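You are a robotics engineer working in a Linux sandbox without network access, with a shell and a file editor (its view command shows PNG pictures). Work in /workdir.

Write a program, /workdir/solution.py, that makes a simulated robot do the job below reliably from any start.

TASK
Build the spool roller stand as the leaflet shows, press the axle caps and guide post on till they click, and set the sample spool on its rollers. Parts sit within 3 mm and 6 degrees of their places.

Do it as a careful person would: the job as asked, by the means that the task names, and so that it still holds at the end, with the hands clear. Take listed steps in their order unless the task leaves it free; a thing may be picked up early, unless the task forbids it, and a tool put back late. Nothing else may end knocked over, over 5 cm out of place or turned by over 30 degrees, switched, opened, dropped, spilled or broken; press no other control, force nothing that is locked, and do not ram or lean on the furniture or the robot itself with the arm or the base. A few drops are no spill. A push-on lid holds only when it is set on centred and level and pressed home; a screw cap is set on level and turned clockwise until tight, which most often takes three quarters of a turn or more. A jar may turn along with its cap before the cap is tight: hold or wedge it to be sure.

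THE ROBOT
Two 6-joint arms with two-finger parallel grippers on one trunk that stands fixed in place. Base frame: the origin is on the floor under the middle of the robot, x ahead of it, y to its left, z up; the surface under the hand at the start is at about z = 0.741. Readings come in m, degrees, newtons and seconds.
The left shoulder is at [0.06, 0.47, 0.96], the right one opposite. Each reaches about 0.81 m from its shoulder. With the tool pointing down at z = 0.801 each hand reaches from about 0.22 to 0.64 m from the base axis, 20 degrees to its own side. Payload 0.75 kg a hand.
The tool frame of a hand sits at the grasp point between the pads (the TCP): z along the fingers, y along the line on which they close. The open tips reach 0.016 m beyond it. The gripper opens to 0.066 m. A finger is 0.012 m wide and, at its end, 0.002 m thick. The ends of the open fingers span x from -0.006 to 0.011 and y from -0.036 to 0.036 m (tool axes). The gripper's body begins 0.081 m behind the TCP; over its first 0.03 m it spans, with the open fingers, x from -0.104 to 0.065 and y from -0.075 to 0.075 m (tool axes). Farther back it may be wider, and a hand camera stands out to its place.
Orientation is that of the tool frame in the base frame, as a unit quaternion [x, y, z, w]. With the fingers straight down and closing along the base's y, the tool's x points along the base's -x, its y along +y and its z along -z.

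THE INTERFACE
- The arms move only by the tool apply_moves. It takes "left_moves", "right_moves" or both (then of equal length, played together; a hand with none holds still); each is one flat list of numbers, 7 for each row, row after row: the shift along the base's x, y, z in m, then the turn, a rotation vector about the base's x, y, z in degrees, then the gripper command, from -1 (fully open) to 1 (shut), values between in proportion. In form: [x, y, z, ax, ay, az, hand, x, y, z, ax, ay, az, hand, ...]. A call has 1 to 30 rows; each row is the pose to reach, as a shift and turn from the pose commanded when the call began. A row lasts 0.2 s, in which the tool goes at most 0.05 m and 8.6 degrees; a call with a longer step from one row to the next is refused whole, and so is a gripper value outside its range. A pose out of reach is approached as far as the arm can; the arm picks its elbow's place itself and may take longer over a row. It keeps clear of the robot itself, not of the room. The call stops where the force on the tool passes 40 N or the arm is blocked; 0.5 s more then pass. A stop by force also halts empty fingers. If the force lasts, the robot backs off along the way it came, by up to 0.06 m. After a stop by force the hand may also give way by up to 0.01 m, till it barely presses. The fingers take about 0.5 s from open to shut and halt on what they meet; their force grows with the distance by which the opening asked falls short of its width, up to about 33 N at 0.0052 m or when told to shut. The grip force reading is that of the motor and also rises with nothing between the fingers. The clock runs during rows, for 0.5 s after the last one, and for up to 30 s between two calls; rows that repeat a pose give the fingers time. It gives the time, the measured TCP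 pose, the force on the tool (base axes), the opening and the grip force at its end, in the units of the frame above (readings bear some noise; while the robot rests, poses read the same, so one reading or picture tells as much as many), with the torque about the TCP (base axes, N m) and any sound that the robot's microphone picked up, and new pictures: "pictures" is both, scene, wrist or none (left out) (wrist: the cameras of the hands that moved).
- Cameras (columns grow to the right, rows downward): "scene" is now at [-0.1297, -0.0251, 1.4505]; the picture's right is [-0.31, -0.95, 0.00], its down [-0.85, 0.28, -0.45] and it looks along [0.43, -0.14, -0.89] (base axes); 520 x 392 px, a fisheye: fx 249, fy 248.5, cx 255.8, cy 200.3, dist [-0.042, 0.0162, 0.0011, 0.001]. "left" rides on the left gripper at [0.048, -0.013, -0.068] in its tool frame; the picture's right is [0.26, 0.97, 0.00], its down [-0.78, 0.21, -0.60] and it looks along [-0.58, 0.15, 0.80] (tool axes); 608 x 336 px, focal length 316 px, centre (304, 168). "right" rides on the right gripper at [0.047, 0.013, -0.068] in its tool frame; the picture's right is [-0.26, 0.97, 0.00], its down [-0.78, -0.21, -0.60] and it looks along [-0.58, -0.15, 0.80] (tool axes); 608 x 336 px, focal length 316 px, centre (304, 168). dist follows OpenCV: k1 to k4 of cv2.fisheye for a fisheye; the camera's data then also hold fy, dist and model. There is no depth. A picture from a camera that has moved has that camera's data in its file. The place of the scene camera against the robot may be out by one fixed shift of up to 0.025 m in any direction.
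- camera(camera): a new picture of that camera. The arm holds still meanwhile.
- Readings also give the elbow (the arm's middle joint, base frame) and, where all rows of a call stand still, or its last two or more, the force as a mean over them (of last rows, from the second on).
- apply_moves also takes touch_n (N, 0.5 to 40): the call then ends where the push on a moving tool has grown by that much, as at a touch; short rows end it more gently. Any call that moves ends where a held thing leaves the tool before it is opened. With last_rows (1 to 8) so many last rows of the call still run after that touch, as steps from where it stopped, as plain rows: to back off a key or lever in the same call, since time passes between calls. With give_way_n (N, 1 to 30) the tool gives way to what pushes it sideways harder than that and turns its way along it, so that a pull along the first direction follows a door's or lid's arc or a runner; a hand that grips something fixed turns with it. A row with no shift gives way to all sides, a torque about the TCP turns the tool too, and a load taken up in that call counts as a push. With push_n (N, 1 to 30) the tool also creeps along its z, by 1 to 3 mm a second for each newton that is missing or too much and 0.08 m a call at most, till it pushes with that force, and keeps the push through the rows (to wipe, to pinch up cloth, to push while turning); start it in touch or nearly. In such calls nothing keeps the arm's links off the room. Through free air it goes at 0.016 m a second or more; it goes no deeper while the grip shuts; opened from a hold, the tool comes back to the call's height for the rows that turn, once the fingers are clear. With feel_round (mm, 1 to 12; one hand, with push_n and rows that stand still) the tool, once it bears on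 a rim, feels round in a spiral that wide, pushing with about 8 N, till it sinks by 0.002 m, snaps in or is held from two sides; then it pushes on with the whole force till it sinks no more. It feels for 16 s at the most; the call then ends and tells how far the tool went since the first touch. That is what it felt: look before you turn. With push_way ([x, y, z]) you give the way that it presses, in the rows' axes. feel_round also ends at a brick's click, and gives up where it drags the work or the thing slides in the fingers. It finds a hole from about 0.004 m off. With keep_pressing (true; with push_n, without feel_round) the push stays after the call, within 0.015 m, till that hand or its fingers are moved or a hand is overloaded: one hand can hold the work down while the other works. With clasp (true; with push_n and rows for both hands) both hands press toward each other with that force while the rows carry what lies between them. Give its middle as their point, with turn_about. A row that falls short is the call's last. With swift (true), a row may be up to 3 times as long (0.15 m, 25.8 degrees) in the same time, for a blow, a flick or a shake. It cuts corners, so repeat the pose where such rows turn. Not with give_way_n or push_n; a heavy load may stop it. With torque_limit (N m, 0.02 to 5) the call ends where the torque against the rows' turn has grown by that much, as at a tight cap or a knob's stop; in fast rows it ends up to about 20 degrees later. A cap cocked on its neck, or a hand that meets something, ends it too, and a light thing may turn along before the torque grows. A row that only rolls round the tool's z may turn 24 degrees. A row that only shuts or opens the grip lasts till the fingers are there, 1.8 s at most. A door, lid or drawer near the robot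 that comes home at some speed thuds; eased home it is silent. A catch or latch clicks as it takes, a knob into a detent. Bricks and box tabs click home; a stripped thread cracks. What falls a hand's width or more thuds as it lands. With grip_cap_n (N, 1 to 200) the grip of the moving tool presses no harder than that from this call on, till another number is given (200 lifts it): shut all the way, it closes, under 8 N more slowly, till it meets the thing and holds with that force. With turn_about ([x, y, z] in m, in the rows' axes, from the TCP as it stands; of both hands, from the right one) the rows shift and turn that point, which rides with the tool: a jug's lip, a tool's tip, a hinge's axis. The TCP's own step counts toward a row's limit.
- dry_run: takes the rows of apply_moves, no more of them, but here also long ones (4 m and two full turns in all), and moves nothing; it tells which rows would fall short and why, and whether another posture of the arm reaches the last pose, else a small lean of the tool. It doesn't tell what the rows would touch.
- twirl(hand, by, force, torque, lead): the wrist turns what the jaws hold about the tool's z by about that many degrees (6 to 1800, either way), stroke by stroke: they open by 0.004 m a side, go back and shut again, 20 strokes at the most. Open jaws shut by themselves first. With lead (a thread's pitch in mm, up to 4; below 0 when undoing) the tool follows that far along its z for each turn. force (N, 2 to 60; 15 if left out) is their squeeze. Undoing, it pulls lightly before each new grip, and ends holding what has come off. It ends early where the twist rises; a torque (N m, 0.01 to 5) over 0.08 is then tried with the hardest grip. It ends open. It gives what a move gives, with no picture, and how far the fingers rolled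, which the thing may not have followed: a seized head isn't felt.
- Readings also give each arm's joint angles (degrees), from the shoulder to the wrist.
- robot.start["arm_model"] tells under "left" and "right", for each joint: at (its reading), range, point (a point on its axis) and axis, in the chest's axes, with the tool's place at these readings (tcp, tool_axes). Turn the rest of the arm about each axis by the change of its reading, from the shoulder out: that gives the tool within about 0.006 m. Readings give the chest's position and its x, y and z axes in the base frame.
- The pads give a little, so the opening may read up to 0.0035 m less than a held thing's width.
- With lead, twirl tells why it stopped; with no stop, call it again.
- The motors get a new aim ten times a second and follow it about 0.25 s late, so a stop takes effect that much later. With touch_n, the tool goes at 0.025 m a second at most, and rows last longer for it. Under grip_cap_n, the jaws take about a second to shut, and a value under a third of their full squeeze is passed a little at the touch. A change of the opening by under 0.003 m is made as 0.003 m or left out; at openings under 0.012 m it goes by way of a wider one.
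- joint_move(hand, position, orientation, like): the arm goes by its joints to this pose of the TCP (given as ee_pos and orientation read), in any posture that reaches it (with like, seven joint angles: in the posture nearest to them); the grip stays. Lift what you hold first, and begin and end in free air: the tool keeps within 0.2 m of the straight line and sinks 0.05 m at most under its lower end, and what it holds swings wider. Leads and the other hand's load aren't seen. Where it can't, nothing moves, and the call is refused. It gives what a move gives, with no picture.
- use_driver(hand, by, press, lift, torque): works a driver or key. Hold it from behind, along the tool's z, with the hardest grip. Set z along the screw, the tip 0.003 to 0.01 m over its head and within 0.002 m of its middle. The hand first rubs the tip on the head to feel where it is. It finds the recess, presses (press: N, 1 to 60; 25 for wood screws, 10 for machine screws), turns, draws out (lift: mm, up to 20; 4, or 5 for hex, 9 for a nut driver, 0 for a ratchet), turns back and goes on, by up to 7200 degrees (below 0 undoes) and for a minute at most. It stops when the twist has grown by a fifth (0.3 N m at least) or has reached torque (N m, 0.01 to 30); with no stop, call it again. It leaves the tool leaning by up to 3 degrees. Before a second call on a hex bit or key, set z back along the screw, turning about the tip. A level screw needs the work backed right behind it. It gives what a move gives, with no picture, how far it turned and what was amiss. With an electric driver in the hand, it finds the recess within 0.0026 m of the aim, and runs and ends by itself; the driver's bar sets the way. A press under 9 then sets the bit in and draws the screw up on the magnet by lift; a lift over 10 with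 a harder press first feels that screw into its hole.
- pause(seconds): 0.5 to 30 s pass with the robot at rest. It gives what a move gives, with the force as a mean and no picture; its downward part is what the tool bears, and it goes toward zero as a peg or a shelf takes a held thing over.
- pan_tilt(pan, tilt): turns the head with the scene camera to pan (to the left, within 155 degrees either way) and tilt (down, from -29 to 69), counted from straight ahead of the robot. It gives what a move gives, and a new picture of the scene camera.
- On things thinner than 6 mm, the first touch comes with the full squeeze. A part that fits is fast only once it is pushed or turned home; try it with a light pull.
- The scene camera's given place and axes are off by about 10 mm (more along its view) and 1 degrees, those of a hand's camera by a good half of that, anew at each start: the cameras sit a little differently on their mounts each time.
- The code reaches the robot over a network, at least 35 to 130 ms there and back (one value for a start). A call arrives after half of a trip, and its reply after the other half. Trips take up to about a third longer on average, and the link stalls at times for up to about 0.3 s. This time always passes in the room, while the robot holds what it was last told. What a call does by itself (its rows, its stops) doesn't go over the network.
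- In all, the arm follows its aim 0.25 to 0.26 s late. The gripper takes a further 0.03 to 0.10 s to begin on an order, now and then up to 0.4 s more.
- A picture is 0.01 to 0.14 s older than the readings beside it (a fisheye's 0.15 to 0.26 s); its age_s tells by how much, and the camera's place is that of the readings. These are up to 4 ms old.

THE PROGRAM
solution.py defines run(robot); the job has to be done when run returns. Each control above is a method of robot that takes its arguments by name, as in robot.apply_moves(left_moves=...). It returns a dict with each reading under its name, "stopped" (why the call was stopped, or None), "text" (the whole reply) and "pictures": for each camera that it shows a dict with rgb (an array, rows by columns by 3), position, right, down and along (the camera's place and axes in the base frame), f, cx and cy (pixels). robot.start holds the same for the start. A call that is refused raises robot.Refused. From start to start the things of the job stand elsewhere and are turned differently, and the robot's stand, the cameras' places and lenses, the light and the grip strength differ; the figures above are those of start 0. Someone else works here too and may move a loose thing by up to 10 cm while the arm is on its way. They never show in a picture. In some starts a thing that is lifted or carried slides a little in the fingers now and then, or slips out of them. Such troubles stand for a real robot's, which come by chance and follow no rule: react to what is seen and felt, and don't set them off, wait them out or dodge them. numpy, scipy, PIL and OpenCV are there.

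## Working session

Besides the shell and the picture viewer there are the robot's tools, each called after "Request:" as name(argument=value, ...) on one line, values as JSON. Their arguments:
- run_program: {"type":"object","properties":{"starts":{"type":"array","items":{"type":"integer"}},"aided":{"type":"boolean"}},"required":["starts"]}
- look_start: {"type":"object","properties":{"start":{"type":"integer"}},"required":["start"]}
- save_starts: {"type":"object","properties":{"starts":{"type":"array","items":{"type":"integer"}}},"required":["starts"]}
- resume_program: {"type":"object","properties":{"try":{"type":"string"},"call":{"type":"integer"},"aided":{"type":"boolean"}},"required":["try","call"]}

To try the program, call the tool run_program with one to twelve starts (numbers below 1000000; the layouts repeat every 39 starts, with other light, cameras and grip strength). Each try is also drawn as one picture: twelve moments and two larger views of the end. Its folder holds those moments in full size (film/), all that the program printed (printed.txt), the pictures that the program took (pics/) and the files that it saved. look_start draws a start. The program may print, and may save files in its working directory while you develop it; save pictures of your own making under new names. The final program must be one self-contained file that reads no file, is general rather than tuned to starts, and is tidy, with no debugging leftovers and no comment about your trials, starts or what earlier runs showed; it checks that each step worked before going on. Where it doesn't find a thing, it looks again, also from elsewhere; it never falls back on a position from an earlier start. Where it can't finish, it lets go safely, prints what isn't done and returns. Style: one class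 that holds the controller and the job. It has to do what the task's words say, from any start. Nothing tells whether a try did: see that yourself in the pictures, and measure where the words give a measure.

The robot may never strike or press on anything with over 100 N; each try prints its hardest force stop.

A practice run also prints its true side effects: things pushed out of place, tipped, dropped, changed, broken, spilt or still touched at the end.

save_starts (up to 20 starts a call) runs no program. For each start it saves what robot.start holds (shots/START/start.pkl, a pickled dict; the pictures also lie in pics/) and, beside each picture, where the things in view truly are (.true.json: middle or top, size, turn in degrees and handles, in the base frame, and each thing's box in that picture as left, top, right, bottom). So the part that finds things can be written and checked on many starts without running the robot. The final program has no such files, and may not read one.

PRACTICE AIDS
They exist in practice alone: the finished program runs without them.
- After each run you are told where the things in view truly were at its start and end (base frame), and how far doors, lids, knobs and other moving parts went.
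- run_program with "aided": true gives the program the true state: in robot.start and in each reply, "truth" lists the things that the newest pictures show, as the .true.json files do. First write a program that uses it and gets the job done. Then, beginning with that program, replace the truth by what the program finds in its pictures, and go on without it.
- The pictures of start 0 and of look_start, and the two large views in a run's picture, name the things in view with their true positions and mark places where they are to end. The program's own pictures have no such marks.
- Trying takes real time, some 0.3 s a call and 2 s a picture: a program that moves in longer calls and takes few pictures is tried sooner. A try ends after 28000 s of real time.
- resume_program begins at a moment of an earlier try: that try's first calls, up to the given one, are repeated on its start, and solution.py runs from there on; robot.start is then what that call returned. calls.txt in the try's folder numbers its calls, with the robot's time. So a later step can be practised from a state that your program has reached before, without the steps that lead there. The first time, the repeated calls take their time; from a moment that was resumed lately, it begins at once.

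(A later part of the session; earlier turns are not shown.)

Request:
run_program(starts=[12,0], aided=true)

```text
start 12: the program ran to its end; ended at 762 s after 402 calls; force stops 0; side effects: rs axle is still touched; picture: runs/025_start12/film.png
truly, at the start (base frame, m): roller stand base middle [0.444, -0.046, 0.757], turned -107.0 degrees; blue bearing middle [0.413, 0.212, 0.764], turned -160.0 degrees; blue bearing middle [0.438, 0.145, 0.764], turned -160.0 degrees; blue bearing middle [0.474, 0.235, 0.764], turned -160.0 degrees; blue bearing middle [0.499, 0.167, 0.764], turned -160.0 degrees; flanged roller middle [0.552, 0.225, 0.766], turned -160.0 degrees; flanged roller middle [0.618, 0.249, 0.766], turned -160.0 degrees; steel axle middle [0.392, -0.245, 0.762], turned -6.0 degrees; steel axle middle [0.445, -0.249, 0.762], turned -6.0 degrees; small sample spool middle [0.553, -0.254, 0.818], turned -4.0 degrees; filament guide post middle [0.284, -0.068, 0.778], turned -107.0 degrees; bearing rack middle [0.524, 0.215, 0.755], turned -70.0 degrees; axle rack middle [0.5, -0.25, 0.754], turned -94.0 degrees; planet gear middle [0.507, -0.426, 0.757], turned -86.0 degrees
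truly, at the end (base frame, m): roller stand base middle [0.448, 0.026, 0.757], turned -95.0 degrees; blue bearing middle [0.511, 0.057, 0.768], turned -5.0 degrees; blue bearing middle [0.504, -0.014, 0.769], turned -15.0 degrees; blue bearing middle [0.431, 0.064, 0.768], turned -5.0 degrees; blue bearing middle [0.425, -0.008, 0.768], turned -5.0 degrees; flanged roller middle [0.508, 0.022, 0.767], turned -5.0 degrees; flanged roller middle [0.428, 0.029, 0.767], turned 175.0 degrees; steel axle middle [0.503, -0.072, 0.772], turned 179.0 degrees; steel axle middle [0.445, -0.249, 0.762], turned -6.0 degrees; small sample spool middle [0.553, -0.254, 0.818], turned -4.0 degrees; black axle cap middle [0.333, 0.035, 0.753], turned 94.0 degrees; filament guide post middle [0.284, -0.068, 0.778], turned -107.0 degrees; axle rack middle [0.5, -0.25, 0.754], turned -94.0 degrees; bearing rack middle [0.521, 0.214, 0.755], turned -70.0 degrees; roller stand leaflet middle [0.786, -0.037, 0.877], turned -97.0 degrees; planet gear middle [0.507, -0.426, 0.757], turned -86.0 degrees
EXC RuntimeError('the axle does not go in') ['build:1308', 'mount:1246', 'insert:1230']
402 calls 77 pics 762.3 s; real 524

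start 0: the program ran to its end; ended at 760 s after 443 calls; force stops 0; side effects: rs axle is still touched; picture: runs/025_start0/film.png
truly, at the start (base frame, m): roller stand base middle [0.49, -0.024, 0.754], turned 17.0 degrees; blue bearing middle [0.387, 0.23, 0.761], turned -175.0 degrees; blue bearing middle [0.394, 0.158, 0.761], turned -175.0 degrees; blue bearing middle [0.452, 0.236, 0.761], turned -175.0 degrees; blue bearing middle [0.458, 0.164, 0.761], turned -175.0 degrees; flanged roller middle [0.525, 0.207, 0.763], turned -175.0 degrees; flanged roller middle [0.594, 0.213, 0.763], turned -175.0 degrees; steel axle middle [0.35, -0.217, 0.759], turned -3.0 degrees; steel axle middle [0.403, -0.218, 0.759], turned -3.0 degrees; small sample spool middle [0.511, -0.218, 0.815], turned -2.0 degrees; black axle cap middle [0.423, 0.355, 0.75], turned 75.0 degrees; filament guide post middle [0.327, 0.022, 0.775], turned -114.0 degrees; axle rack middle [0.458, -0.217, 0.75], turned -92.0 degrees; bearing rack middle [0.495, 0.204, 0.752], turned -85.0 degrees; planet gear middle [0.514, -0.374, 0.754], turned -84.0 degrees; ring gear middle [0.411, -0.477, 0.753], turned -91.0 degrees
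truly, at the end (base frame, m): roller stand base middle [0.45, 0.047, 0.754], turned -121.0 degrees; blue bearing middle [0.52, 0.047, 0.765], turned -31.0 degrees; blue bearing middle [0.48, -0.013, 0.771], turned -36.0 degrees; blue bearing middle [0.451, 0.088, 0.765], turned -31.0 degrees; blue bearing middle [0.414, 0.026, 0.765], turned -31.0 degrees; flanged roller middle [0.501, 0.016, 0.764], turned -31.0 degrees; flanged roller middle [0.432, 0.057, 0.764], turned -31.0 degrees; steel axle middle [0.433, -0.04, 0.761], turned -152.0 degrees; steel axle middle [0.404, -0.218, 0.792], turned -28.0 degrees; small sample spool middle [0.511, -0.218, 0.815], turned -2.0 degrees; filament guide post middle [0.327, 0.022, 0.775], turned -114.0 degrees; axle rack middle [0.458, -0.217, 0.75], turned -92.0 degrees; planet gear middle [0.514, -0.374, 0.754], turned -84.0 degrees; ring gear middle [0.411, -0.477, 0.753], turned -91.0 degrees; planet gear middle [0.538, -0.449, 0.754], turned -91.0 degrees; planet carrier middle [0.571, -0.548, 0.75], turned -61.0 degrees
EXC RuntimeError('there is no free way for the hand') ['build:1308', 'mount:1246', 'insert:1213', 'line_up:1177', 'travel:839']
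443 calls 87 pics 760.4 s; real 565
```

```bash
cd /workdir && python3 tools/ev.py 025_start12 0 999 'mount|seat|TEXT' | tr '\n' ';'; echo; n=$(python3 tools/ev.py 025_start12 0 999 'mount 5' | cut -d' ' -f1); python3 tools/ev.py 025_start12 $n 385
```

```text
134 > mount 0 ;169 seat [.32 .12 -.31 .02 .46 -.23] ;169 > mount 1 ;198 seat [.06 .34 -.4 -.02 .74 -.1] ;198 > mount 2 ;236 seat [-.02 -.01 .04 -.02 -.23 -.22] ;236 > mount 3 ;268 seat [0 0 0 0 0 0] ;268 > mount 4 ;303 seat [-.5 .43 .72 .65 .76 -.35] ;303 > mount 5 ;338 seat [-.61 -.01 .06 -.33 .44 1.24] ;338 > mount 6 ;402 EXC RuntimeError('the axle does not go in') ['build:1308', 'mount:1246', 'insert:1230'] ;
303 f155 base .89/318 d [.1 .1 0 -.1 0 0] err[2.6 .2 .2] 
303 f156 roller .99/72 d [.4 .5 .7 .8 -.6 -.3] err[3 .4 .9] tilt 90 
303 seat [-.5 .43 .72 .65 .76 -.35] 
303 > mount 5 
303 > pick roller roller 
307 f157 bearing rack .99/157 d [-.6 -.4 .2 0 .1 0] err[.7 1.7 2.2] 
307 f158 roller .98/96 d [-.2 .3 .6 .1 0 0] err[1.4 2.6 2.4] tilt 90 
307 > close_on left roller 
318 width 22.5 grasp err [.3 -1.5 1.1 .4 0 .1] 
321 > line_up left roller 
327 f159 base .53/220 d [-.3 1.1 .9 .4 -.1 0] err[2.3 1.3 1.1] 
327 f160 base .88/264 d [-.2 -.2 -.6 0 .6 .1] err[2.1 1.1 .5] 
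327 f161 roller .95/86 d [-1.5 .2 -.1 -.1 -1.9 .2] err[2.3 2 1.6] tilt 89 
327 f162 roller .70/66 d [.2 -.6 0 .2 0 -.2] err[2.5 1.4 1.6] tilt 89 
331 short 11.7 [.92 .17 12.76] 
332 short 5.3 [.44 .1 5.66] 
333 short -1 [-.32 .15 .23] 
333 > release left 
338 f163 base .83/315 d [-.1 -.2 -.3 0 .5 .1] err[2.2 1.1 .8] 
338 f164 roller .92/69 d [0 .6 .1 .4 .3 1.2] err[2.4 1.4 1] tilt 90 
338 seat [-.61 -.01 .06 -.33 .44 1.24] 
338 > mount 6 
338 > pick axle axle 
342 f165 axle rack .72/387 d [-.3 .9 -.8 0 -.2 .2] err[2 1.7 -.3] 
342 f166 axle .76/169 d [-.2 -.3 .6 .4 0 -.1] err[1.8 .6 -.1] tilt 90 
342 > close_on right axle 
348 width 18.4 grasp err [.1 -.4 .3 .1 0 .2] 
351 > line_up right axle 
359 f167 base .90/115 d [-1.1 -1.6 .8 .3 -.1 .2] err[1.2 -.6 1.5] 
359 f168 base .93/537 d [1.4 1.5 -.6 -.5 -.2 -.3] err[2.5 .9 .9] 
359 f169 axle .89/135 d [.5 1.4 .4 .4 .6 .3] err[2.3 2.1 -.3] tilt 90 
359 f170 axle .47/103 d [.1 -.9 .7 -.1 -.2 -.4] err[2.3 1.2 .3] tilt 90 
359 f171 axle .47/103 d [0 -.9 .7 -.1 -.1 -.4] err[2.3 1.2 .3] tilt 90 
367 f172 base .90/112 d [0 -.2 0 -.1 0 -.1] err[1.2 -.8 1.6] 
367 short 89.9 [89.88 1.24 .7] 
369 f173 base .78/107 d [1.1 1.3 .2 -.5 .1 1.9] err[1.3 -1.5 1.8] 
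369 short 80.8 [88.04 -.84 -.47] 
371 > line_up right axle 
375 f174 base .83/122 d [.2 -4.6 -.3 .2 0 -3.7] err[1.5 0 1.5] 
375 f175 base .93/558 d [1.4 1.7 -.9 -.3 -.4 0] err[2.9 1.7 .5] 
375 f176 axle .91/137 d [-.2 .3 .3 .8 .3 .5] err[2.3 2.8 .4] tilt 91 
375 f177 axle .56/99 d [-.7 -.7 .9 -.5 -.2 0] err[1.6 2.1 1.3] tilt 91 
383 f178 base .92/111 d [.3 .2 .2 .1 0 .1] err[.7 .2 1.7] 
383 short 89.9 [89.97 -.25 1.5] 
385 f179 base .85/108 d [1.3 2.4 .3 -.3 .2 2.3] err[1 -.4 2] 
385 short 80.8 [88.55 -2.52 .78] 
```

```bash
cd /workdir && python3 tools/fits.py 025_start12 2 1.7 640x380 169 170 173 179
```

```text
(no output)
```

View /workdir/v/a.png

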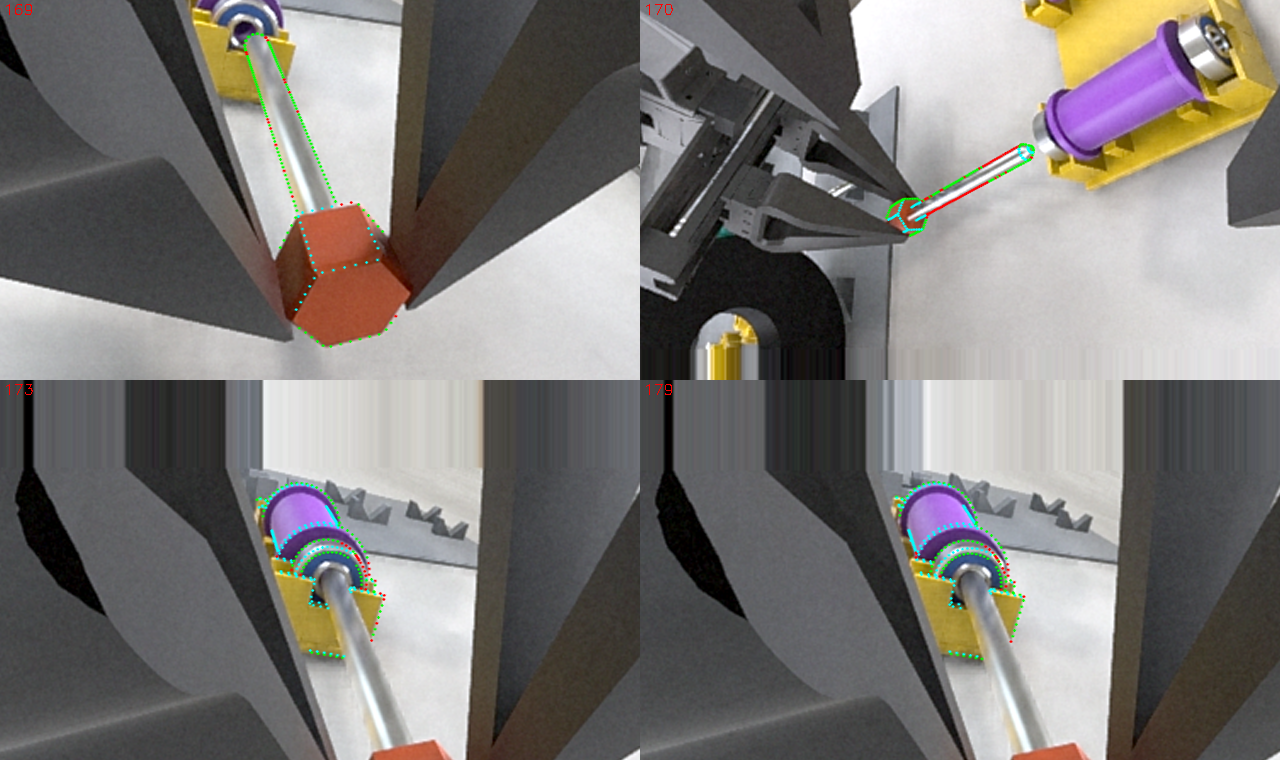

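```bash
cd /workdir && cat > /tmp/e.py <<'EOF'
exec(open('/workdir/tools/ed.py').read())
H='/workdir/tools/hook.py'
fsub(H,"def instrument():",'''STATES = {}
KINDS = {k.name: k for k in TN.values()}
def snap(b):
    import io
    class P(pickle.Pickler):
        def persistent_id(s, o): return 'L' if o is LEAFLET else o.name if isinstance(o, Record) and hasattr(o, 'grips') else None
    f = io.BytesIO(); P(f).dump({k: v for k, v in vars(b).items() if k not in ('robot', 'reply', 'heard')}); return f.getvalue()
def unsnap(b, data):
    import io
    class P(pickle.Unpickler):
        def persistent_load(s, n): return LEAFLET if n == 'L' else KINDS[n]
    fresh = b.arms; vars(b).update(P(io.BytesIO(data)).load())
    for h in HANDS: vars(b.arms[h]).update({k: v for k, v in vars(fresh[h]).items() if k not in vars(b.arms[h])})
def instrument():''')
fsub(H,"            ev('>', n,","            if n == 'mount': STATES.setdefault(a[0], (len(CALLS), snap(s)))\n            ev('>', n,")
fsub(H,"drv=DRV, start","drv=DRV, states=STATES, start")
fsub(H,"    try: _run(Tap(robot))","""    if 'RESUME' in globals():
        Builder.prepare = lambda b: unsnap(b, RESUME)
    try: _run(Tap(robot))""")
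fn('build','''
    def prepare(self):
        self.survey()
        self.stage_base()
        self.calibrate_arms(0.2, 0.08, 4)

    def build(self):
        self.prepare()
        for self.done in range(self.done, len(STEPS)):
            self.mount(self.done)
        for arm in self.arms.values():
            self.park(arm)
''')
EOF
python3 /tmp/e.py; cat > tools/resume.py <<'EOF'
# resume.py RUN step [extra.py]: builds a solution.py that carries on from that step
import sys,glob,pickle,os
d=sorted(glob.glob(f'/workdir/runs/{sys.argv[1]}*'))[-1]; n,data=pickle.load(open(d+'/log.pkl','rb'))['states'][int(sys.argv[2])]
open('/tmp/res.py','w').write(f'\n\nRESUME = {data!r}\n'+(open(sys.argv[3]).read() if len(sys.argv)>3 else '')); os.system('/workdir/build.sh /tmp/res.py'); print(os.path.basename(d),'call',n)
EOF
cat > /tmp/re.py <<'EOF'
exec(open('/workdir/tools/replay.py').read()); L=load(sys.argv[1]); os.chdir(glob.glob(f'/workdir/runs/{sys.argv[1]}*')[0]); os.system('cp log.pkl log0.pkl')
exec(open('/workdir/tools/hook.py').read()); run(Replay(L)); _print({k:v[0] for k,v in STATES.items()})
EOF
python3 /tmp/re.py 025_start12; python3 /tmp/re.py 025_start0; sed -n '1,2p;337,340p' runs/025_start12/calls.txt | cut -c1-100
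python3 tools/ev.py 025_start12 262 268;  n=$(python3 tools/ev.py 025_start0 0 999 'mount 6' | cut -d' ' -f1); python3 tools/ev.py 025_start0 $n 999 'short|seat|width|axle \.|TEXT' | cut -c1-90
cat > /tmp/z.py <<'EOF'
exec(open('/workdir/tools/replay.py').read()); L=load('025_start12'); ims=[]
for i in (169,176,173):
    b,t,V,F=restore(L,i); v=V[0]; c=project(v,apply(b.base.pose,[.04,.06,.024]))[0]
    ims.append(cv2.resize(cv2.getRectSubPix((np.clip(v.rgb[...,::-1]*.85,0,1)**.75*255).astype(np.uint8),(64,64),tuple(c)),None,fx=5,fy=5,interpolation=cv2.INTER_CUBIC)[::-1,::-1].copy())
mont(ims,3)
EOF
python3 /tmp/z.py
```

```text
1 0.8 s joint_move
2 4.0 s apply_moves
337 680.2 s apply_moves
338 680.3 s camera
339 685.7 s apply_moves
340 687.0 s apply_moves
262 short 3.7 [-.31 -1.12 2.48] 
263 short -1 [-.16 -.09 .35] 
263 > release left 
268 f144 base .88/330 d [.6 .4 -.5 .2 .2 -.1] err[2.5 1 .1] 
268 f145 bearing .40/29 d [-.5 -.1 -.3 -.1 -.1 0] err[1.8 .8 -.2] tilt 91 
268 f146 bearing .41/29 d [-.5 0 -.3 0 -.1 .1] err[1.8 .8 -.2] tilt 91 
268 seat [0 0 0 0 0 0] 
268 > mount 4 
268 > pick roller roller 
352 seat [-.83 .35 .44 .29 .83 -.47] 
365 width 18.5 grasp err [.5 -.4 -.7 -.2 .4 -.6] 
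383 short 89.9 [90.06 -.28 .42] 
385 short 80.8 [89.16 -2.55 -.6] 
403 short 89.9 [88.78 .58 -1.18] 
405 short 80.8 [86.57 -.9 -2.23] 
408 short 71.7 [72.87 -.49 -.26] 
410 short 62.6 [63.16 -.5 0] 
412 short 53.5 [54.02 .11 -.4] 
414 short 44.5 [45.26 -.11 .03] 
416 short 35.4 [36.09 .29 -.2] 
418 short 26.3 [26.48 .83 .18] 
420 short 17.2 [16.81 .74 .73] 
422 short 8.1 [8.78 .15 .81] 
424 short -1 [-.62 -.27 .89] 
429 seat [0 0 0 0 0 0] 
440 width 18.5 grasp err [-.2 .1 .5 .7 -.3 .2] Traceback (most recent call last):
  File "/tmp/re.py", line 1, in <module>
    exec(open('/workdir/tools/replay.py').read()); L=load(sys.argv[1]); os.chdir(glob.glob(f'/workdir/runs/{sys.argv[1]}*')[0]); os.system('cp log.pkl log0.pkl')
  File "<string>", line 1, in <module>
  File "<string>", line 1, in <module>
    import re
  File "/tmp/re.py", line 1, in <module>
    exec(open('/workdir/tools/replay.py').read()); L=load(sys.argv[1]); os.chdir(glob.glob(f'/workdir/runs/{sys.argv[1]}*')[0]); os.system('cp log.pkl log0.pkl')
  File "<string>", line 1, in <module>
  File "<string>", line 1, in <module>
    __all__.extend([x for x in dir() if re.match("[A-Z][A-Z0-9_]+$", x)])
AttributeError: module 're' has no attribute 'match' (consider renaming '/tmp/re.py' since it has the same name as the standard library module named 're' and prevents importing that standard library module)
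Traceback (most recent call last):
  File "/tmp/re.py", line 1, in <module>
    exec(open('/workdir/tools/replay.py').read()); L=load(sys.argv[1]); os.chdir(glob.glob(f'/workdir/runs/{sys.argv[1]}*')[0]); os.system('cp log.pkl log0.pkl')
  File "<string>", line 1, in <module>
  File "<string>", line 1, in <module>
  File "/tmp/re.py", line 1, in <module>
    exec(open('/workdir/tools/replay.py').read()); L=load(sys.argv[1]); os.chdir(glob.glob(f'/workdir/runs/{sys.argv[1]}*')[0]); os.system('cp log.pkl log0.pkl')
  File "<string>", line 1, in <module>
  File "<string>", line 1, in <module>
AttributeError: module 're' has no attribute 'match' (consider renaming '/tmp/re.py' since it has the same name as the standard library module named 're' and prevents importing that standard library module)
Traceback (most recent call last):
  File "/tmp/z.py", line 1, in <module>
    exec(open('/workdir/tools/replay.py').read()); L=load('025_start12'); ims=[]
  File "<string>", line 1, in <module>
  File "<string>", line 1, in <module>
  File "/tmp/re.py", line 1, in <module>
    exec(open('/workdir/tools/replay.py').read()); L=load(sys.argv[1]); os.chdir(glob.glob(f'/workdir/runs/{sys.argv[1]}*')[0]); os.system('cp log.pkl log0.pkl')
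  File "<string>", line 1, in <module>
  File "<string>", line 1, in <module>
AttributeError: module 're' has no attribute 'match' (consider renaming '/tmp/re.py' since it has the same name as the standard library module named 're' and prevents importing that standard library module)
```

```bash
cd /workdir && mv /tmp/re.py tools/rerun.py; rm -rf /tmp/__pycache__; python3 tools/rerun.py 025_start12 | tail -1; python3 tools/rerun.py 025_start0 | tail -1; python3 tools/ev.py 025_start0 403 429 'base' y | cut -c1-100
cat > /tmp/z.py <<'EOF'
exec(open('/workdir/tools/replay.py').read()); L=load('025_start12'); ims=[]
for i in (169,176,173):
    b,t,V,F=restore(L,i); v=V[0]; c=project(v,apply(b.base.pose,[.04,.06,.024]))[0]
    ims.append(cv2.resize(cv2.getRectSubPix((np.clip(v.rgb[...,::-1]*.85,0,1)**.75*255).astype(np.uint8),(64,52),tuple(c)),None,fx=5,fy=5,interpolation=cv2.INTER_CUBIC)[::-1,::-1].copy())
L=load('025_start0')
for k in (404,409,428):
    (n,p),=L['calls'][k][2]['pictures'].items(); ims.append(p['rgb'][::-1,::-1,::-1][:260,130:450].copy())
mont(ims,3)
EOF
python3 /tmp/z.py
```

```text
{0: 134, 1: 169, 2: 198, 3: 236, 4: 268, 5: 303, 6: 338}
{0: 153, 1: 191, 2: 220, 3: 253, 4: 283, 5: 320, 6: 352, 7: 429}
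403 f202 base .65/56 d [-.2 -2 .6 -.3 -.1 -1.2] err[-10.1 1.5 .7] yaw -155/-155 
405 f203 base .38/62 d [1.6 1.4 .2 -.1 .1 2.2] err[-12.4 .8 .9] yaw -153/-153 
405 f204 base .59/56 d [2.6 2.6 1 -.7 -.1 1.4] err[-11.4 2.1 1.7] yaw -153/-153 
408 f205 base .18/96 d [-.2 .9 .2 -.1 .1 -.5] err[-18.7 -2 1.9] yaw -154/-148 
408 f206 base .47/63 d [5.2 3.5 1.2 -.2 0 4.9] err[-13.3 .6 3] yaw -148/-148 
410 f207 base .12/109 d [2 0 .5 -.1 0 -1.9] err[-21.4 -5.9 2.2] yaw -155/-144 
410 f208 base .18/99 d [3.8 3.9 .7 -.3 .1 3.1] err[-19.6 -2 2.5] yaw -150/-144 
412 f209 base .11/130 d [.6 -.2 -.1 .1 0 -.9] err[-27.8 -10.2 1.6] yaw -154/-140 
412 f210 base .05/128 d [2.4 -2.6 .1 0 0 1.5] err[-26 -12.5 1.8] yaw -152/-140 
414 f211 base .05/160 d [.5 .1 -.1 .1 0 0] err[-31.9 -13.9 1.6] yaw -153/-137 
414 f212 base .07/156 d [2.6 -4.3 -.1 .1 .1 -.3] err[-29.8 -18.2 1.6] yaw -154/-137 
416 f213 base .05/184 d [3.1 -1.4 .4 -.1 0 -1.5] err[-33.4 -17.3 2.1] yaw -155/-134 
416 f214 base .09/173 d [1.9 -6.1 .1 0 .1 2] err[-34.5 -22 1.9] yaw -151/-134 
418 f215 base .02/206 d [2.2 -1.7 .4 -.2 -.1 -.2] err[-39.2 -20.7 2.1] yaw -154/-131 
418 f216 base .09/185 d [-.2 -.2 -.1 0 0 -8.6] err[-41.6 -19.1 1.7] yaw -162/-131 
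420 f217 base .07/209 d [1.6 -1.1 .4 .1 .3 -2.3] err[-43.8 -23 2.2] yaw -156/-127 
420 f218 base .07/181 d [2.1 2.8 -.1 0 -.1 -8] err[-43.3 -19.1 1.6] yaw -161/-127 
422 f219 base .07/232 d [.5 .1 0 .1 -.1 -.4] err[-47.9 -24.8 1.7] yaw -154/-124 
422 f220 base .07/207 d [1.4 4 .1 -.1 -.3 -6] err[-47.1 -20.9 1.8] yaw -159/-124 
424 f221 base .05/228 d [-1.2 -.6 .8 -.1 -.2 .9] err[-53.6 -28.5 2.6] yaw -153/-121 
424 f222 base .06/213 d [-.6 5 .2 -.1 -.3 -4.2] err[-53.1 -22.9 1.9] yaw -158/-121 
429 f223 base .09/290 d [.7 -1.1 .5 .1 .1 5.6] err[-51.7 -29 2.2] yaw -148/-121 
429 f224 base .10/289 d [.2 -.5 .4 .1 .1 4.5] err[-52.3 -28.4 2.1] yaw -149/-121 
```

View /workdir/v/a.png

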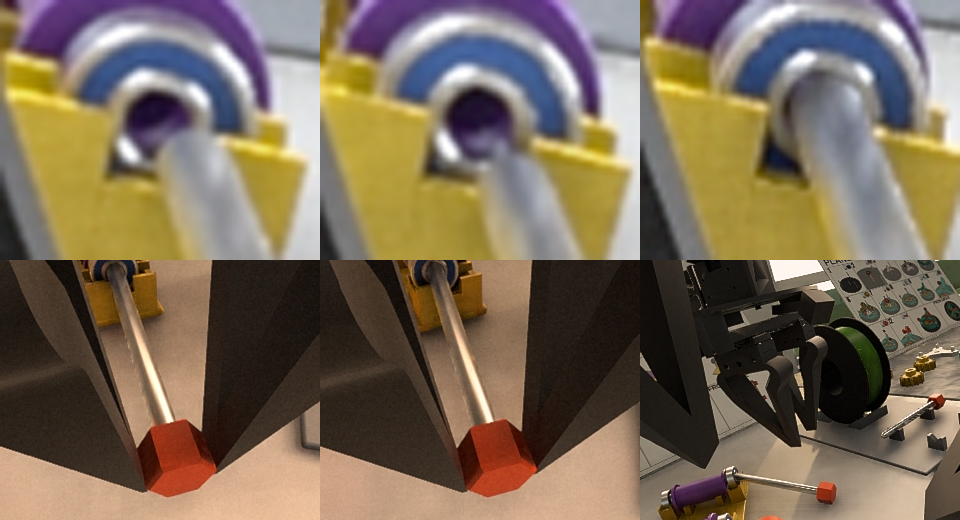

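```bash
cd /workdir && cat > /tmp/e.py <<'EOF'
exec(open('/workdir/tools/ed.py').read())
sub('''def inverse(side, T):''','''def softness(side, q, way):
    """How far the fingertips yield along a direction for each newton."""
    return ((way @ jacobian(side, q, apply(forward(side, q), FINGERTIPS))[:3]) ** 2 / STIFFNESS).sum()


def inverse(side, T):''')
fn('step_station','''
    def backing(self, number, base):
        """What the second hand holds in a step, and how: the base against an axle, an axle against its cap."""
        step = STEPS[number]
        if step.kind is AXLE:
            thing, station = self.base, self.seat_station(WHOLE, number + 1, base, 0)
            station.costs += [[norm(apply(grip.tool, FINGERTIPS) - apply(step.seat, step.nose)) / 0.04 + grip.tool[0, 2] * -2]
                              for grip in BASE.grips]
        else:
            thing, station = self.parts[number - 2], self.seat_station(STEPS[number - 2], number, base, 0)
            station.costs += [[2 * (1 + grip.tool[0, 2]) + (grip.tool[0, 0] > 0)] for grip in AXLE.grips]
        plan = choose_grip(station)
        return plan and Record(thing=thing, side=plan.side, grip=plan.grip, seat=inv(base) @ plan.poses[0])

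    def step_station(self, number, base):
        """The seat of a step, with the second hand in the way where one is needed."""
        step = STEPS[number]
        backing = self.backing(number, base) if step.kind in (AXLE, CAP) else None
        extra = hand_bodies(base @ backing.seat @ backing.grip.tool, 40) if backing else []
        station = self.seat_station(step, number, base, step.depth + RUN_UP, extra)
        if step.kind in (AXLE, CAP):
            station.costs[HANDS.index(backing.side) if backing else slice(2)] = np.inf
        station.backing = backing
        return station
''')
sub('''        built = [(BASE.shape, base)] + [(done.kind.shape, base @ done.seat) for done in STEPS[:stage] if done is not step]''',
'''        built = [(done.kind.shape, base @ done.seat) for done in [WHOLE] + STEPS[:stage] if done is not step]''')
sub('''# The leaflet's steps''','''WHOLE = Record(kind=BASE, seat=at(), way=Z)
# The leaflet's steps''')
sub('''        plan = choose_grip(station)
''','''        station.costs[int((base[1, 0] > 0) == (step.kind is CAP))] = np.inf
        plan = choose_grip(station)
''')
fn('inspect','''
    def gauge(self, thing, views, prior):
        """Corrects a thing's pose by one view after the other; tells whether any of them shows it."""
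        seen = False
        for view in views:
            found = self.recheck(thing, view, prior)
            if found:
                seen, prior = True, inv(inv(prior + found.information) + inv(BETWEEN_HANDS))
        return seen

    def inspect(self, arm, grip, views):
        """Measures how the load really lies in the fingers."""
        thing = arm.load
        if arm.width < grip.width - 4 * MM:
            raise RuntimeError(f'the {thing.kind.name} slipped out of the fingers')
        if not self.gauge(thing, views, certainty((1.5, 0.5, 1.5, 2, 5, 1.5), thing.pose, arm.pose @ pose(FINGERTIPS))):
            raise RuntimeError(f'the {thing.kind.name} lies askew in the fingers')
''')
sub("IN_PLACE = certainty((3, 3, 1, 0.5, 0.5, 3))","IN_PLACE = certainty((3, 3, 0.4, 0.2, 0.2, 3))\nSLID = certainty((1, 1, 0.01, 0.01, 0.01, 1))\nBETWEEN_HANDS = certainty((0.4, 0.4, 0.3, 0.2, 0.2, 0.2))")
sub("weights = worth / (1 + (4 * misfit / reach) ** 2) / (reach / 2) ** 2","weights = worth / (1 + (4 * misfit / reach) ** 2) / (reach / 2) ** 2")
fn('line_up','''
    def line_up(self, arm, grip, step, seat):
        """Hovers the load before its seat and measures both with the cameras of both hands."""
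        self.travel(arm, self.holding_at(arm, self.base.pose @ pose(step.way * (step.depth + RUN_UP)) @ seat))
        tool = self.holding_at(arm, self.base.pose @ seat)
        second = self.view_of(apply(arm.load.pose, step.nose) - self.base.pose[:3, :3] @ step.way * RUN_UP,
                              0.16 + step.kind.shape.radius, tool[:3, 1],
                              hand_bodies(tool, OPEN) + hand_bodies(tool @ BACK_OFF, OPEN))
        own = self.look(arm)
        if not self.gauge(self.base, [second, own], IN_PLACE):
            raise RuntimeError('the base does not show where it should be')
        self.inspect(arm, grip, [own] + [second] * self.tie_to_base(second))

    def back_up(self, arm, backing):
        """Takes hold of what a part is pushed against. The base is also pressed onto the table."""
        self.set_fingers(arm, backing.grip.opening)
        self.travel(arm, self.base.pose @ backing.seat @ backing.grip.tool @ BACK_OFF)
        known = self.base.pose
        self.recheck(self.base, self.look(arm))
        backing.thing.pose = self.base.pose @ backing.seat
        self.close_on(arm, backing.thing, backing.grip)
        if backing.thing is self.base:
            arm.push = -Z * 14
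            self.drive({arm.side: arm.q}, free=False)
        self.shift(self.base, known)
        self.recheck(self.base, self.look(self.other(arm)), SLID)
''')
fn('press','''
    def press(self, arm, step, seat, backer):
        """Feeds the load in by small steps, pushing as much as it takes; tells whether it got home.

        The soft arms would swerve if they were just sent beyond what stops them. So what a step falls
        short by is turned into a push straight along the way, which a backing hand returns.
        """
        goal, way, force, self.heard = self.base.pose @ seat, self.base.pose[:3, :3] @ step.way, 0, ''
        stay = {backer.side: backer.q} if backer else {}
        hold = apply(backer.pose, FINGERTIPS) if backer else None
        soft = sum(softness(hand.side, hand.q, way) for hand in (arm, backer) if hand)
        out = (arm.load.pose - goal)[:3, 3] @ way
        while force < step.force:
            aim = out - min(3 * MM, 3 * soft)
            T = pose(way * aim) @ goal
            arm.push = -way * force
            if backer:
                backer.push = way * force
            self.drive({arm.side: self.joints_for(arm, self.holding_at(arm, T), apply(T, step.nose)), **stay}, free=False)
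            yielded = apply(backer.pose, FINGERTIPS) - hold if backer else 0
            out = ((arm.load.pose - goal)[:3, 3] - yielded) @ way
            B = self.base.pose[:3, :3].T
            print('dbg', round(force, 1), 'out', round(out / MM, 1), 'nose', (B @ (apply(arm.load.pose, step.nose) - apply(T, step.nose)) / MM).round(1),
                  'turn', (B @ gap(T, arm.load.pose)[3:] / DEG).round(1), 'F', (B @ self.reply[arm.side + '_contact_force']).round(0), *([(B @ yielded / MM).round(1)] if backer else []))
            if 'click' in self.heard or (step.kind is AXLE and out < MM) or out < -8 * MM:
                break
            force = max(0, force + (out - aim) / soft + (force > 2 and out - aim > 1.5 * MM))
        home = 'click' in self.heard or (step.kind is AXLE and out < 4 * MM)
        self.ease_off(arm, backer)
        return home

    def ease_off(self, *arms):
        """Takes the push off the hands where they are."""
        goals = {arm.side: arm.q for arm in arms if arm and arm.push.any()}
        for share in (0.5, 0) if goals else ():
            for side in goals:
                self.arms[side].push = self.arms[side].push * share
            self.drive(goals, free=False)
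''')
fn('insert','''
    def insert(self, arm, grip, step, seat, backing):
        """Brings the load into its seat; where it snags, draws it out, measures anew and tries again."""
        def advance(out, **how):
            T = self.base.pose @ pose(step.way * out) @ seat
            self.glide(arm, self.holding_at(arm, T), focus=apply(T, step.nose), **how)
            return (inv(self.base.pose) @ arm.load.pose - seat)[:3, 3] @ step.way < out + 6 * MM

        helper = self.other(arm)
        for _ in range(3):
            self.line_up(arm, grip, step, seat)
            if backing:
                self.back_up(helper, backing)
            advance(step.depth + RUN_UP - 2 * MM, within=1.2 * MM)
            advance(step.depth + 2 * MM, stride=3 * MM, within=0.7 * MM)
            if step.force:
                home = self.press(arm, step, seat, helper if step.kind is CAP else None)
            else:
                home = all(advance(out, free=False) for out in np.linspace(step.depth, -MM, 4)[1:])
            self.look(arm), self.look(helper)
            if not home:
                advance(step.depth + RUN_UP, stride=4 * MM, free=False)
            if backing:
                self.release(helper, backing.grip)
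            if home:
                return
        raise RuntimeError(f'the {step.kind.name} does not go in')
''')
sub('''        arm.load = None
        self.set_fingers(arm, grip.opening)''','''        self.ease_off(arm)
        arm.load = None
        self.set_fingers(arm, grip.opening)''')
fn('mount','''
    def mount(self, number):
        """Does one step of the leaflet and checks it."""
        step, thing, base = STEPS[number], self.parts[number], self.base.pose
        station = self.step_station(number, base)
        plan = self.pick(thing, station)
        arm, seat = self.arms[plan.side], inv(base) @ plan.poses[1]
        self.insert(arm, plan.grip, step, seat, station.backing)
        self.release(arm, plan.grip)
        thing.pose = self.base.pose @ seat
        if station.backing:
            view = self.view_of(thing.pose[:3, 3], 0.2, self.base.pose[:3, 1] + Z)
        else:
            view = self.look(self.other(arm))
        self.recheck(self.base, view)
        thing.pose, thing.on = self.base.pose @ seat, self.base
        self.recheck(thing, view, certainty((2, 2, 2, 3, 3, 3)))
        print('seat', gap(seat, inv(self.base.pose) @ thing.pose) / U6)
        thing.pose = self.base.pose @ seat
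''')
s=open('/workdir/src/40_parts.py').read(); i=s.index("# The leaflet's steps")
open('/workdir/src/40_parts.py','w').write(s[:i]+'''# The leaflet's steps: a part's seat on the base, the way out of it, how far out it is free,
# its leading point, and the most newtons that it is pushed with.
STEPS = [Record(kind=kind, seat=seat, way=way, depth=depth * MM, nose=nose * MM, force=force)
         for kind, seats, way, depth, nose, force in (
             (BEARING, [at(x, y, 24) for y in (60, -20) for x in (36, -36)], Z, 13, 0 * X, 0),
             (ROLLER, [at(0, y, 23) for y in (60, -20)], Z, 18, 0 * X, 0),
             (AXLE, [at(1, y, 23.8) for y in (60, -20)], X, 96, -52 * X, 12),
             (CAP, [at(-51, y, 24) for y in (60, -20)], -X, 12, 0 * X, 32),
             (POST, [at(0, -67, 38.5)], Z, 13, -33 * Z, 32),
             (SPOOL, [at(0, 20, 96)], Z, 10, 0 * X, 0)) for seat in seats]

''')
EOF
python3 /tmp/e.py && python3 tools/fake.py 12 && python3 tools/resume.py 025_start12 6
```

```text
EXC ValueError('matmul: Input operand 0 does not have enough dimensions (has 0, gufunc core with signature (n?,k),(k,m?)->(n?,m?) requires 1)') ['build:1361', 'prepare:1357', 'stage_base:1352', 'table_station:1091']
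69 calls 26 pics 156.7 s; real 18
12 worst seat miss mm [249, 190, 221, 151, 293, 294, 193, 207, 211, 137, 105, 222]
025_start12 call 338
```

```bash
cd /workdir && cat > /tmp/e.py <<'EOF'
exec(open('/workdir/tools/ed.py').read())
sub('''    return (is_clear(side, carried[0], grip.opening, station.obstacles, station.table, 4 * MM, [(shape, inv(grip.tool))])''',
'''    loads = [(shape, inv(grip.tool))] if station.way_out.any() else []
    return (is_clear(side, carried[0], grip.opening, station.obstacles, station.table, 4 * MM, loads)''')
fsub('/workdir/tools/fake.py',"if norm(b.arms[h].push)>10: s.text='a click'","if h in s.held and s.held[h][0].kind in (CAP,POST) and min(norm((inv(s.base.pose)@s.held[h][0].pose-x.seat)[:3,3]) for x in STEPS[8:11])<.004: s.text='a click'")
fsub('/workdir/tools/fake.py',"if norm(b.arms[h].push)==0:","if norm(b.arms[h].push)<5:")
EOF
python3 /tmp/e.py && python3 tools/fake.py 12 && python3 tools/resume.py 025_start12 6
```

```text
EXC RuntimeError('the fingers missed the base') ['build:1364', 'mount:1298', 'insert:1276', 'back_up:1220', 'close_on:1134']
341 calls 77 pics 581.8000000000033 s; real 30
12 worst seat miss mm [1, 1, 1, 1, 1, 1, 104, 131, 166, 87, 109, 297]
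025_start12 call 338
```

Request:
resume_program(try="025_start12", call=338, aided=true)

```text
start 12: the program ran to its end; ended at 680 s after 0 calls; force stops 0; side effects: none; picture: runs/026_start12/film.png
truly, at the start (base frame, m): roller stand base middle [0.444, -0.046, 0.757], turned -107.0 degrees; blue bearing middle [0.413, 0.212, 0.764], turned -160.0 degrees; blue bearing middle [0.438, 0.145, 0.764], turned -160.0 degrees; blue bearing middle [0.474, 0.235, 0.764], turned -160.0 degrees; blue bearing middle [0.499, 0.167, 0.764], turned -160.0 degrees; flanged roller middle [0.552, 0.225, 0.766], turned -160.0 degrees; flanged roller middle [0.618, 0.249, 0.766], turned -160.0 degrees; steel axle middle [0.392, -0.245, 0.762], turned -6.0 degrees; steel axle middle [0.445, -0.249, 0.762], turned -6.0 degrees; small sample spool middle [0.553, -0.254, 0.818], turned -4.0 degrees; filament guide post middle [0.284, -0.068, 0.778], turned -107.0 degrees; bearing rack middle [0.524, 0.215, 0.755], turned -70.0 degrees; axle rack middle [0.5, -0.25, 0.754], turned -94.0 degrees; planet gear middle [0.507, -0.426, 0.757], turned -86.0 degrees
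truly, at the end (base frame, m): roller stand base middle [0.438, 0.041, 0.757], turned -90.0 degrees; blue bearing middle [0.498, 0.077, 0.768], turned 0.0 degrees; blue bearing middle [0.498, 0.005, 0.768], turned 0.0 degrees; blue bearing middle [0.418, 0.077, 0.768], turned 3.0 degrees; blue bearing middle [0.418, 0.005, 0.768], turned 0.0 degrees; flanged roller middle [0.498, 0.042, 0.767], turned 0.0 degrees; flanged roller middle [0.418, 0.041, 0.767], turned -180.0 degrees; small sample spool middle [0.553, -0.254, 0.818], turned -4.0 degrees; black axle cap middle [0.333, 0.035, 0.753], turned 94.0 degrees; bearing rack middle [0.521, 0.214, 0.755], turned -70.0 degrees; axle rack middle [0.5, -0.25, 0.754], turned -94.0 degrees; roller stand leaflet middle [0.786, -0.037, 0.877], turned -97.0 degrees
EXC KeyError('left') ['__init__:736']
0 calls 0 pics 0 s; real 0
```

```bash
cd /workdir && python3 tools/ev.py 026 0 110 | cut -c1-110
```

```text
0 EXC KeyError('left') ['__init__:736'] 
0 0 calls 0 pics 0 s; real 0 
```

```bash
cd /workdir && cat > /tmp/e.py <<'EOF'
exec(open('/workdir/tools/ed.py').read())
H='/workdir/tools/hook.py'
fsub(H,"        Builder.prepare = lambda b: unsnap(b, RESUME)\n","""        Builder.prepare = lambda b: unsnap(b, RESUME)
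        LAST.start = dict(robot.pause(seconds=0.5), pictures={h: robot.camera(camera=h)['pictures'][h] for h in HANDS})
""")
fsub(H,"s.start = r.start;","s.start = LAST.start;")
EOF
python3 /tmp/e.py && python3 tools/resume.py 025_start12 6
```

```text
025_start12 call 338
```

Request:
resume_program(try="025_start12", call=338, aided=true)

```text
start 12: the program ran to its end; ended at 929 s after 186 calls; force stops 0; side effects: rs axle is still touched; picture: runs/027_start12/film.png
truly, at the start (base frame, m): roller stand base middle [0.444, -0.046, 0.757], turned -107.0 degrees; blue bearing middle [0.413, 0.212, 0.764], turned -160.0 degrees; blue bearing middle [0.438, 0.145, 0.764], turned -160.0 degrees; blue bearing middle [0.474, 0.235, 0.764], turned -160.0 degrees; blue bearing middle [0.499, 0.167, 0.764], turned -160.0 degrees; flanged roller middle [0.552, 0.225, 0.766], turned -160.0 degrees; flanged roller middle [0.618, 0.249, 0.766], turned -160.0 degrees; steel axle middle [0.392, -0.245, 0.762], turned -6.0 degrees; steel axle middle [0.445, -0.249, 0.762], turned -6.0 degrees; small sample spool middle [0.553, -0.254, 0.818], turned -4.0 degrees; filament guide post middle [0.284, -0.068, 0.778], turned -107.0 degrees; bearing rack middle [0.524, 0.215, 0.755], turned -70.0 degrees; axle rack middle [0.5, -0.25, 0.754], turned -94.0 degrees; planet gear middle [0.507, -0.426, 0.757], turned -86.0 degrees
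truly, at the end (base frame, m): roller stand base middle [0.437, 0.045, 0.757], turned -91.0 degrees; blue bearing middle [0.498, 0.08, 0.768], turned -1.0 degrees; blue bearing middle [0.487, -0.008, 0.775], turned 13.0 degrees; flanged roller middle [0.497, 0.044, 0.767], turned -1.0 degrees; flanged roller middle [0.417, 0.045, 0.767], turned 179.0 degrees; steel axle middle [0.492, -0.062, 0.774], turned -174.0 degrees; small sample spool middle [0.553, -0.254, 0.818], turned -4.0 degrees; filament guide post middle [0.284, -0.068, 0.778], turned -107.0 degrees; bearing rack middle [0.521, 0.214, 0.755], turned -70.0 degrees; axle rack middle [0.5, -0.25, 0.754], turned -94.0 degrees; roller stand leaflet middle [0.786, -0.037, 0.877], turned -97.0 degrees; planet gear middle [0.507, -0.426, 0.757], turned -86.0 degrees; ring gear middle [0.4, -0.526, 0.756], turned -93.0 degrees
EXC RuntimeError('the axle does not go in') ['build:1364', 'mount:1298', 'insert:1290']
183 calls 19 pics 929.4 s; real 310
```

```bash
cd /workdir && python3 tools/ev.py 027 0 100 | cut -c1-110
```

```text
0 > mount 6 
0 > pick axle axle 
4 f0 axle rack .69/400 d [-.3 .9 -.6 0 -.2 .3] err[1.9 1.7 -.1] 
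4 f1 axle .70/174 d [-.2 -.1 .2 .1 0 -.2] err[1.7 .7 -.3] tilt 90 
4 > close_on right axle 
11 width 18.4 grasp err [-.1 -.8 .2 -.2 .2 -.3] 
14 > line_up right axle 
22 f2 base .87/569 d [.1 .1 .3 -.1 -.2 0] err[2.4 1.2 1] 
22 f3 base .79/81 d [-.4 0 0 0 0 -.1] err[1.9 1.2 1] 
22 f4 base .87/569 d [.5 0 .1 -.1 -.1 .1] err[2.4 1.2 1.2] 
22 f5 axle .82/143 d [-.1 .9 .8 .1 1 .8] err[2.3 1.8 .3] tilt 90 
22 f6 axle .43/126 d [-.6 -.4 .3 -.2 -.1 -.2] err[1.7 1.4 .6] tilt 90 
22 f7 axle .41/126 d [-.6 -.4 .3 -.2 -.1 -.2] err[1.7 1.4 .6] tilt 90 
26 f8 base .85/330 d [.6 .3 0 -.1 -.4 0] err[2.5 1.5 1.1] 
26 > close_on left base 
35 width 32.2 grasp err [-.4 -.8 -.2 -.1 -.2 .4] 
37 f9 base .84/82 d [-1.3 .3 0 0 0 -.8] err[1.7 1.5 1] 
44 > press right axle 
45 dbg 0 out 94.7 nose [0 -.9 -.5] turn [-.1 -.1 .1] F [4 -3 4] 
46 dbg 0 out 93.1 nose [1.3 -.3 -1.8] turn [.3 .6 .1] F [3 -2 3] 
47 dbg .4 out 89.5 nose [-.5 -1 1.1] turn [-.2 .1 .1] F [0 1 -5] 
48 dbg .2 out 89.3 nose [2.8 .9 -1] turn [-.3 -.3 -.2] F [6 -4 4] 
49 dbg 1 out 89 nose [2.7 2.3 -2.1] turn [.1 .1 -.5] F [4 -2 3] 
50 dbg 1.8 out 89 nose [3 1.7 -2] turn [.2 -.1 -.2] F [-1 3 -6] 
51 dbg 2.7 out 88.7 nose [2.7 1.8 -1.1] turn [.4 .1 -.1] F [-1 4 -5] 
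52 dbg 4.5 out 88 nose [2.3 2.1 0] turn [.6 .5 -.1] F [5 1 -1] 
53 dbg 6.1 out 87.4 nose [2.3 1.7 -.5] turn [.7 .6 -.1] F [9 -1 3] 
54 dbg 7.8 out 86.7 nose [2.3 .6 -.2] turn [-.1 0 -.2] F [9 0 -3] 
55 dbg 9.5 out 85.1 nose [1.4 1.5 .9] turn [.4 .7 -.3] F [10 1 3] 
56 dbg 9.9 out 84.7 nose [2.6 1.1 -.3] turn [-.3 .2 -.4] F [17 -4 3] 
57 dbg 11.6 out 83.1 nose [1.4 1.9 1.4] turn [.1 .7 -.3] F [16 -1 4] 
67 > release left 
73 > line_up right axle 
78 f10 base .95/506 d [1.2 1.8 .2 0 0 .1] err[1.9 1.2 1.2] 
78 f11 base .43/80 d [-.4 .1 0 0 0 0] err[1.5 1.3 1.2] 
78 f12 base .43/80 d [-.4 .1 0 0 0 0] err[1.5 1.3 1.2] 
78 f13 base .96/505 d [0 0 .1 0 0 0] err[1.9 1.2 1.3] 
78 f14 axle .84/146 d [.6 -.1 .3 .7 -.8 .1] err[2.4 2.8 .8] tilt 90 
78 f15 axle .50/109 d [-.4 -.4 .2 -.1 .1 -.2] err[2 2.3 1] tilt 90 
81 f16 base .85/325 d [0 .7 -.1 -.2 -.4 .1] err[1.9 2 1.1] 
81 > close_on left base 
90 width 32.2 grasp err [.1 0 -.2 -.6 -.1 -.1] 
92 f17 base .37/80 d [-.6 0 0 0 0 0] err[1.3 1.3 1.2] 
92 f18 base .42/80 d [-.6 0 0 0 0 0] err[1.3 1.2 1.2] 
```

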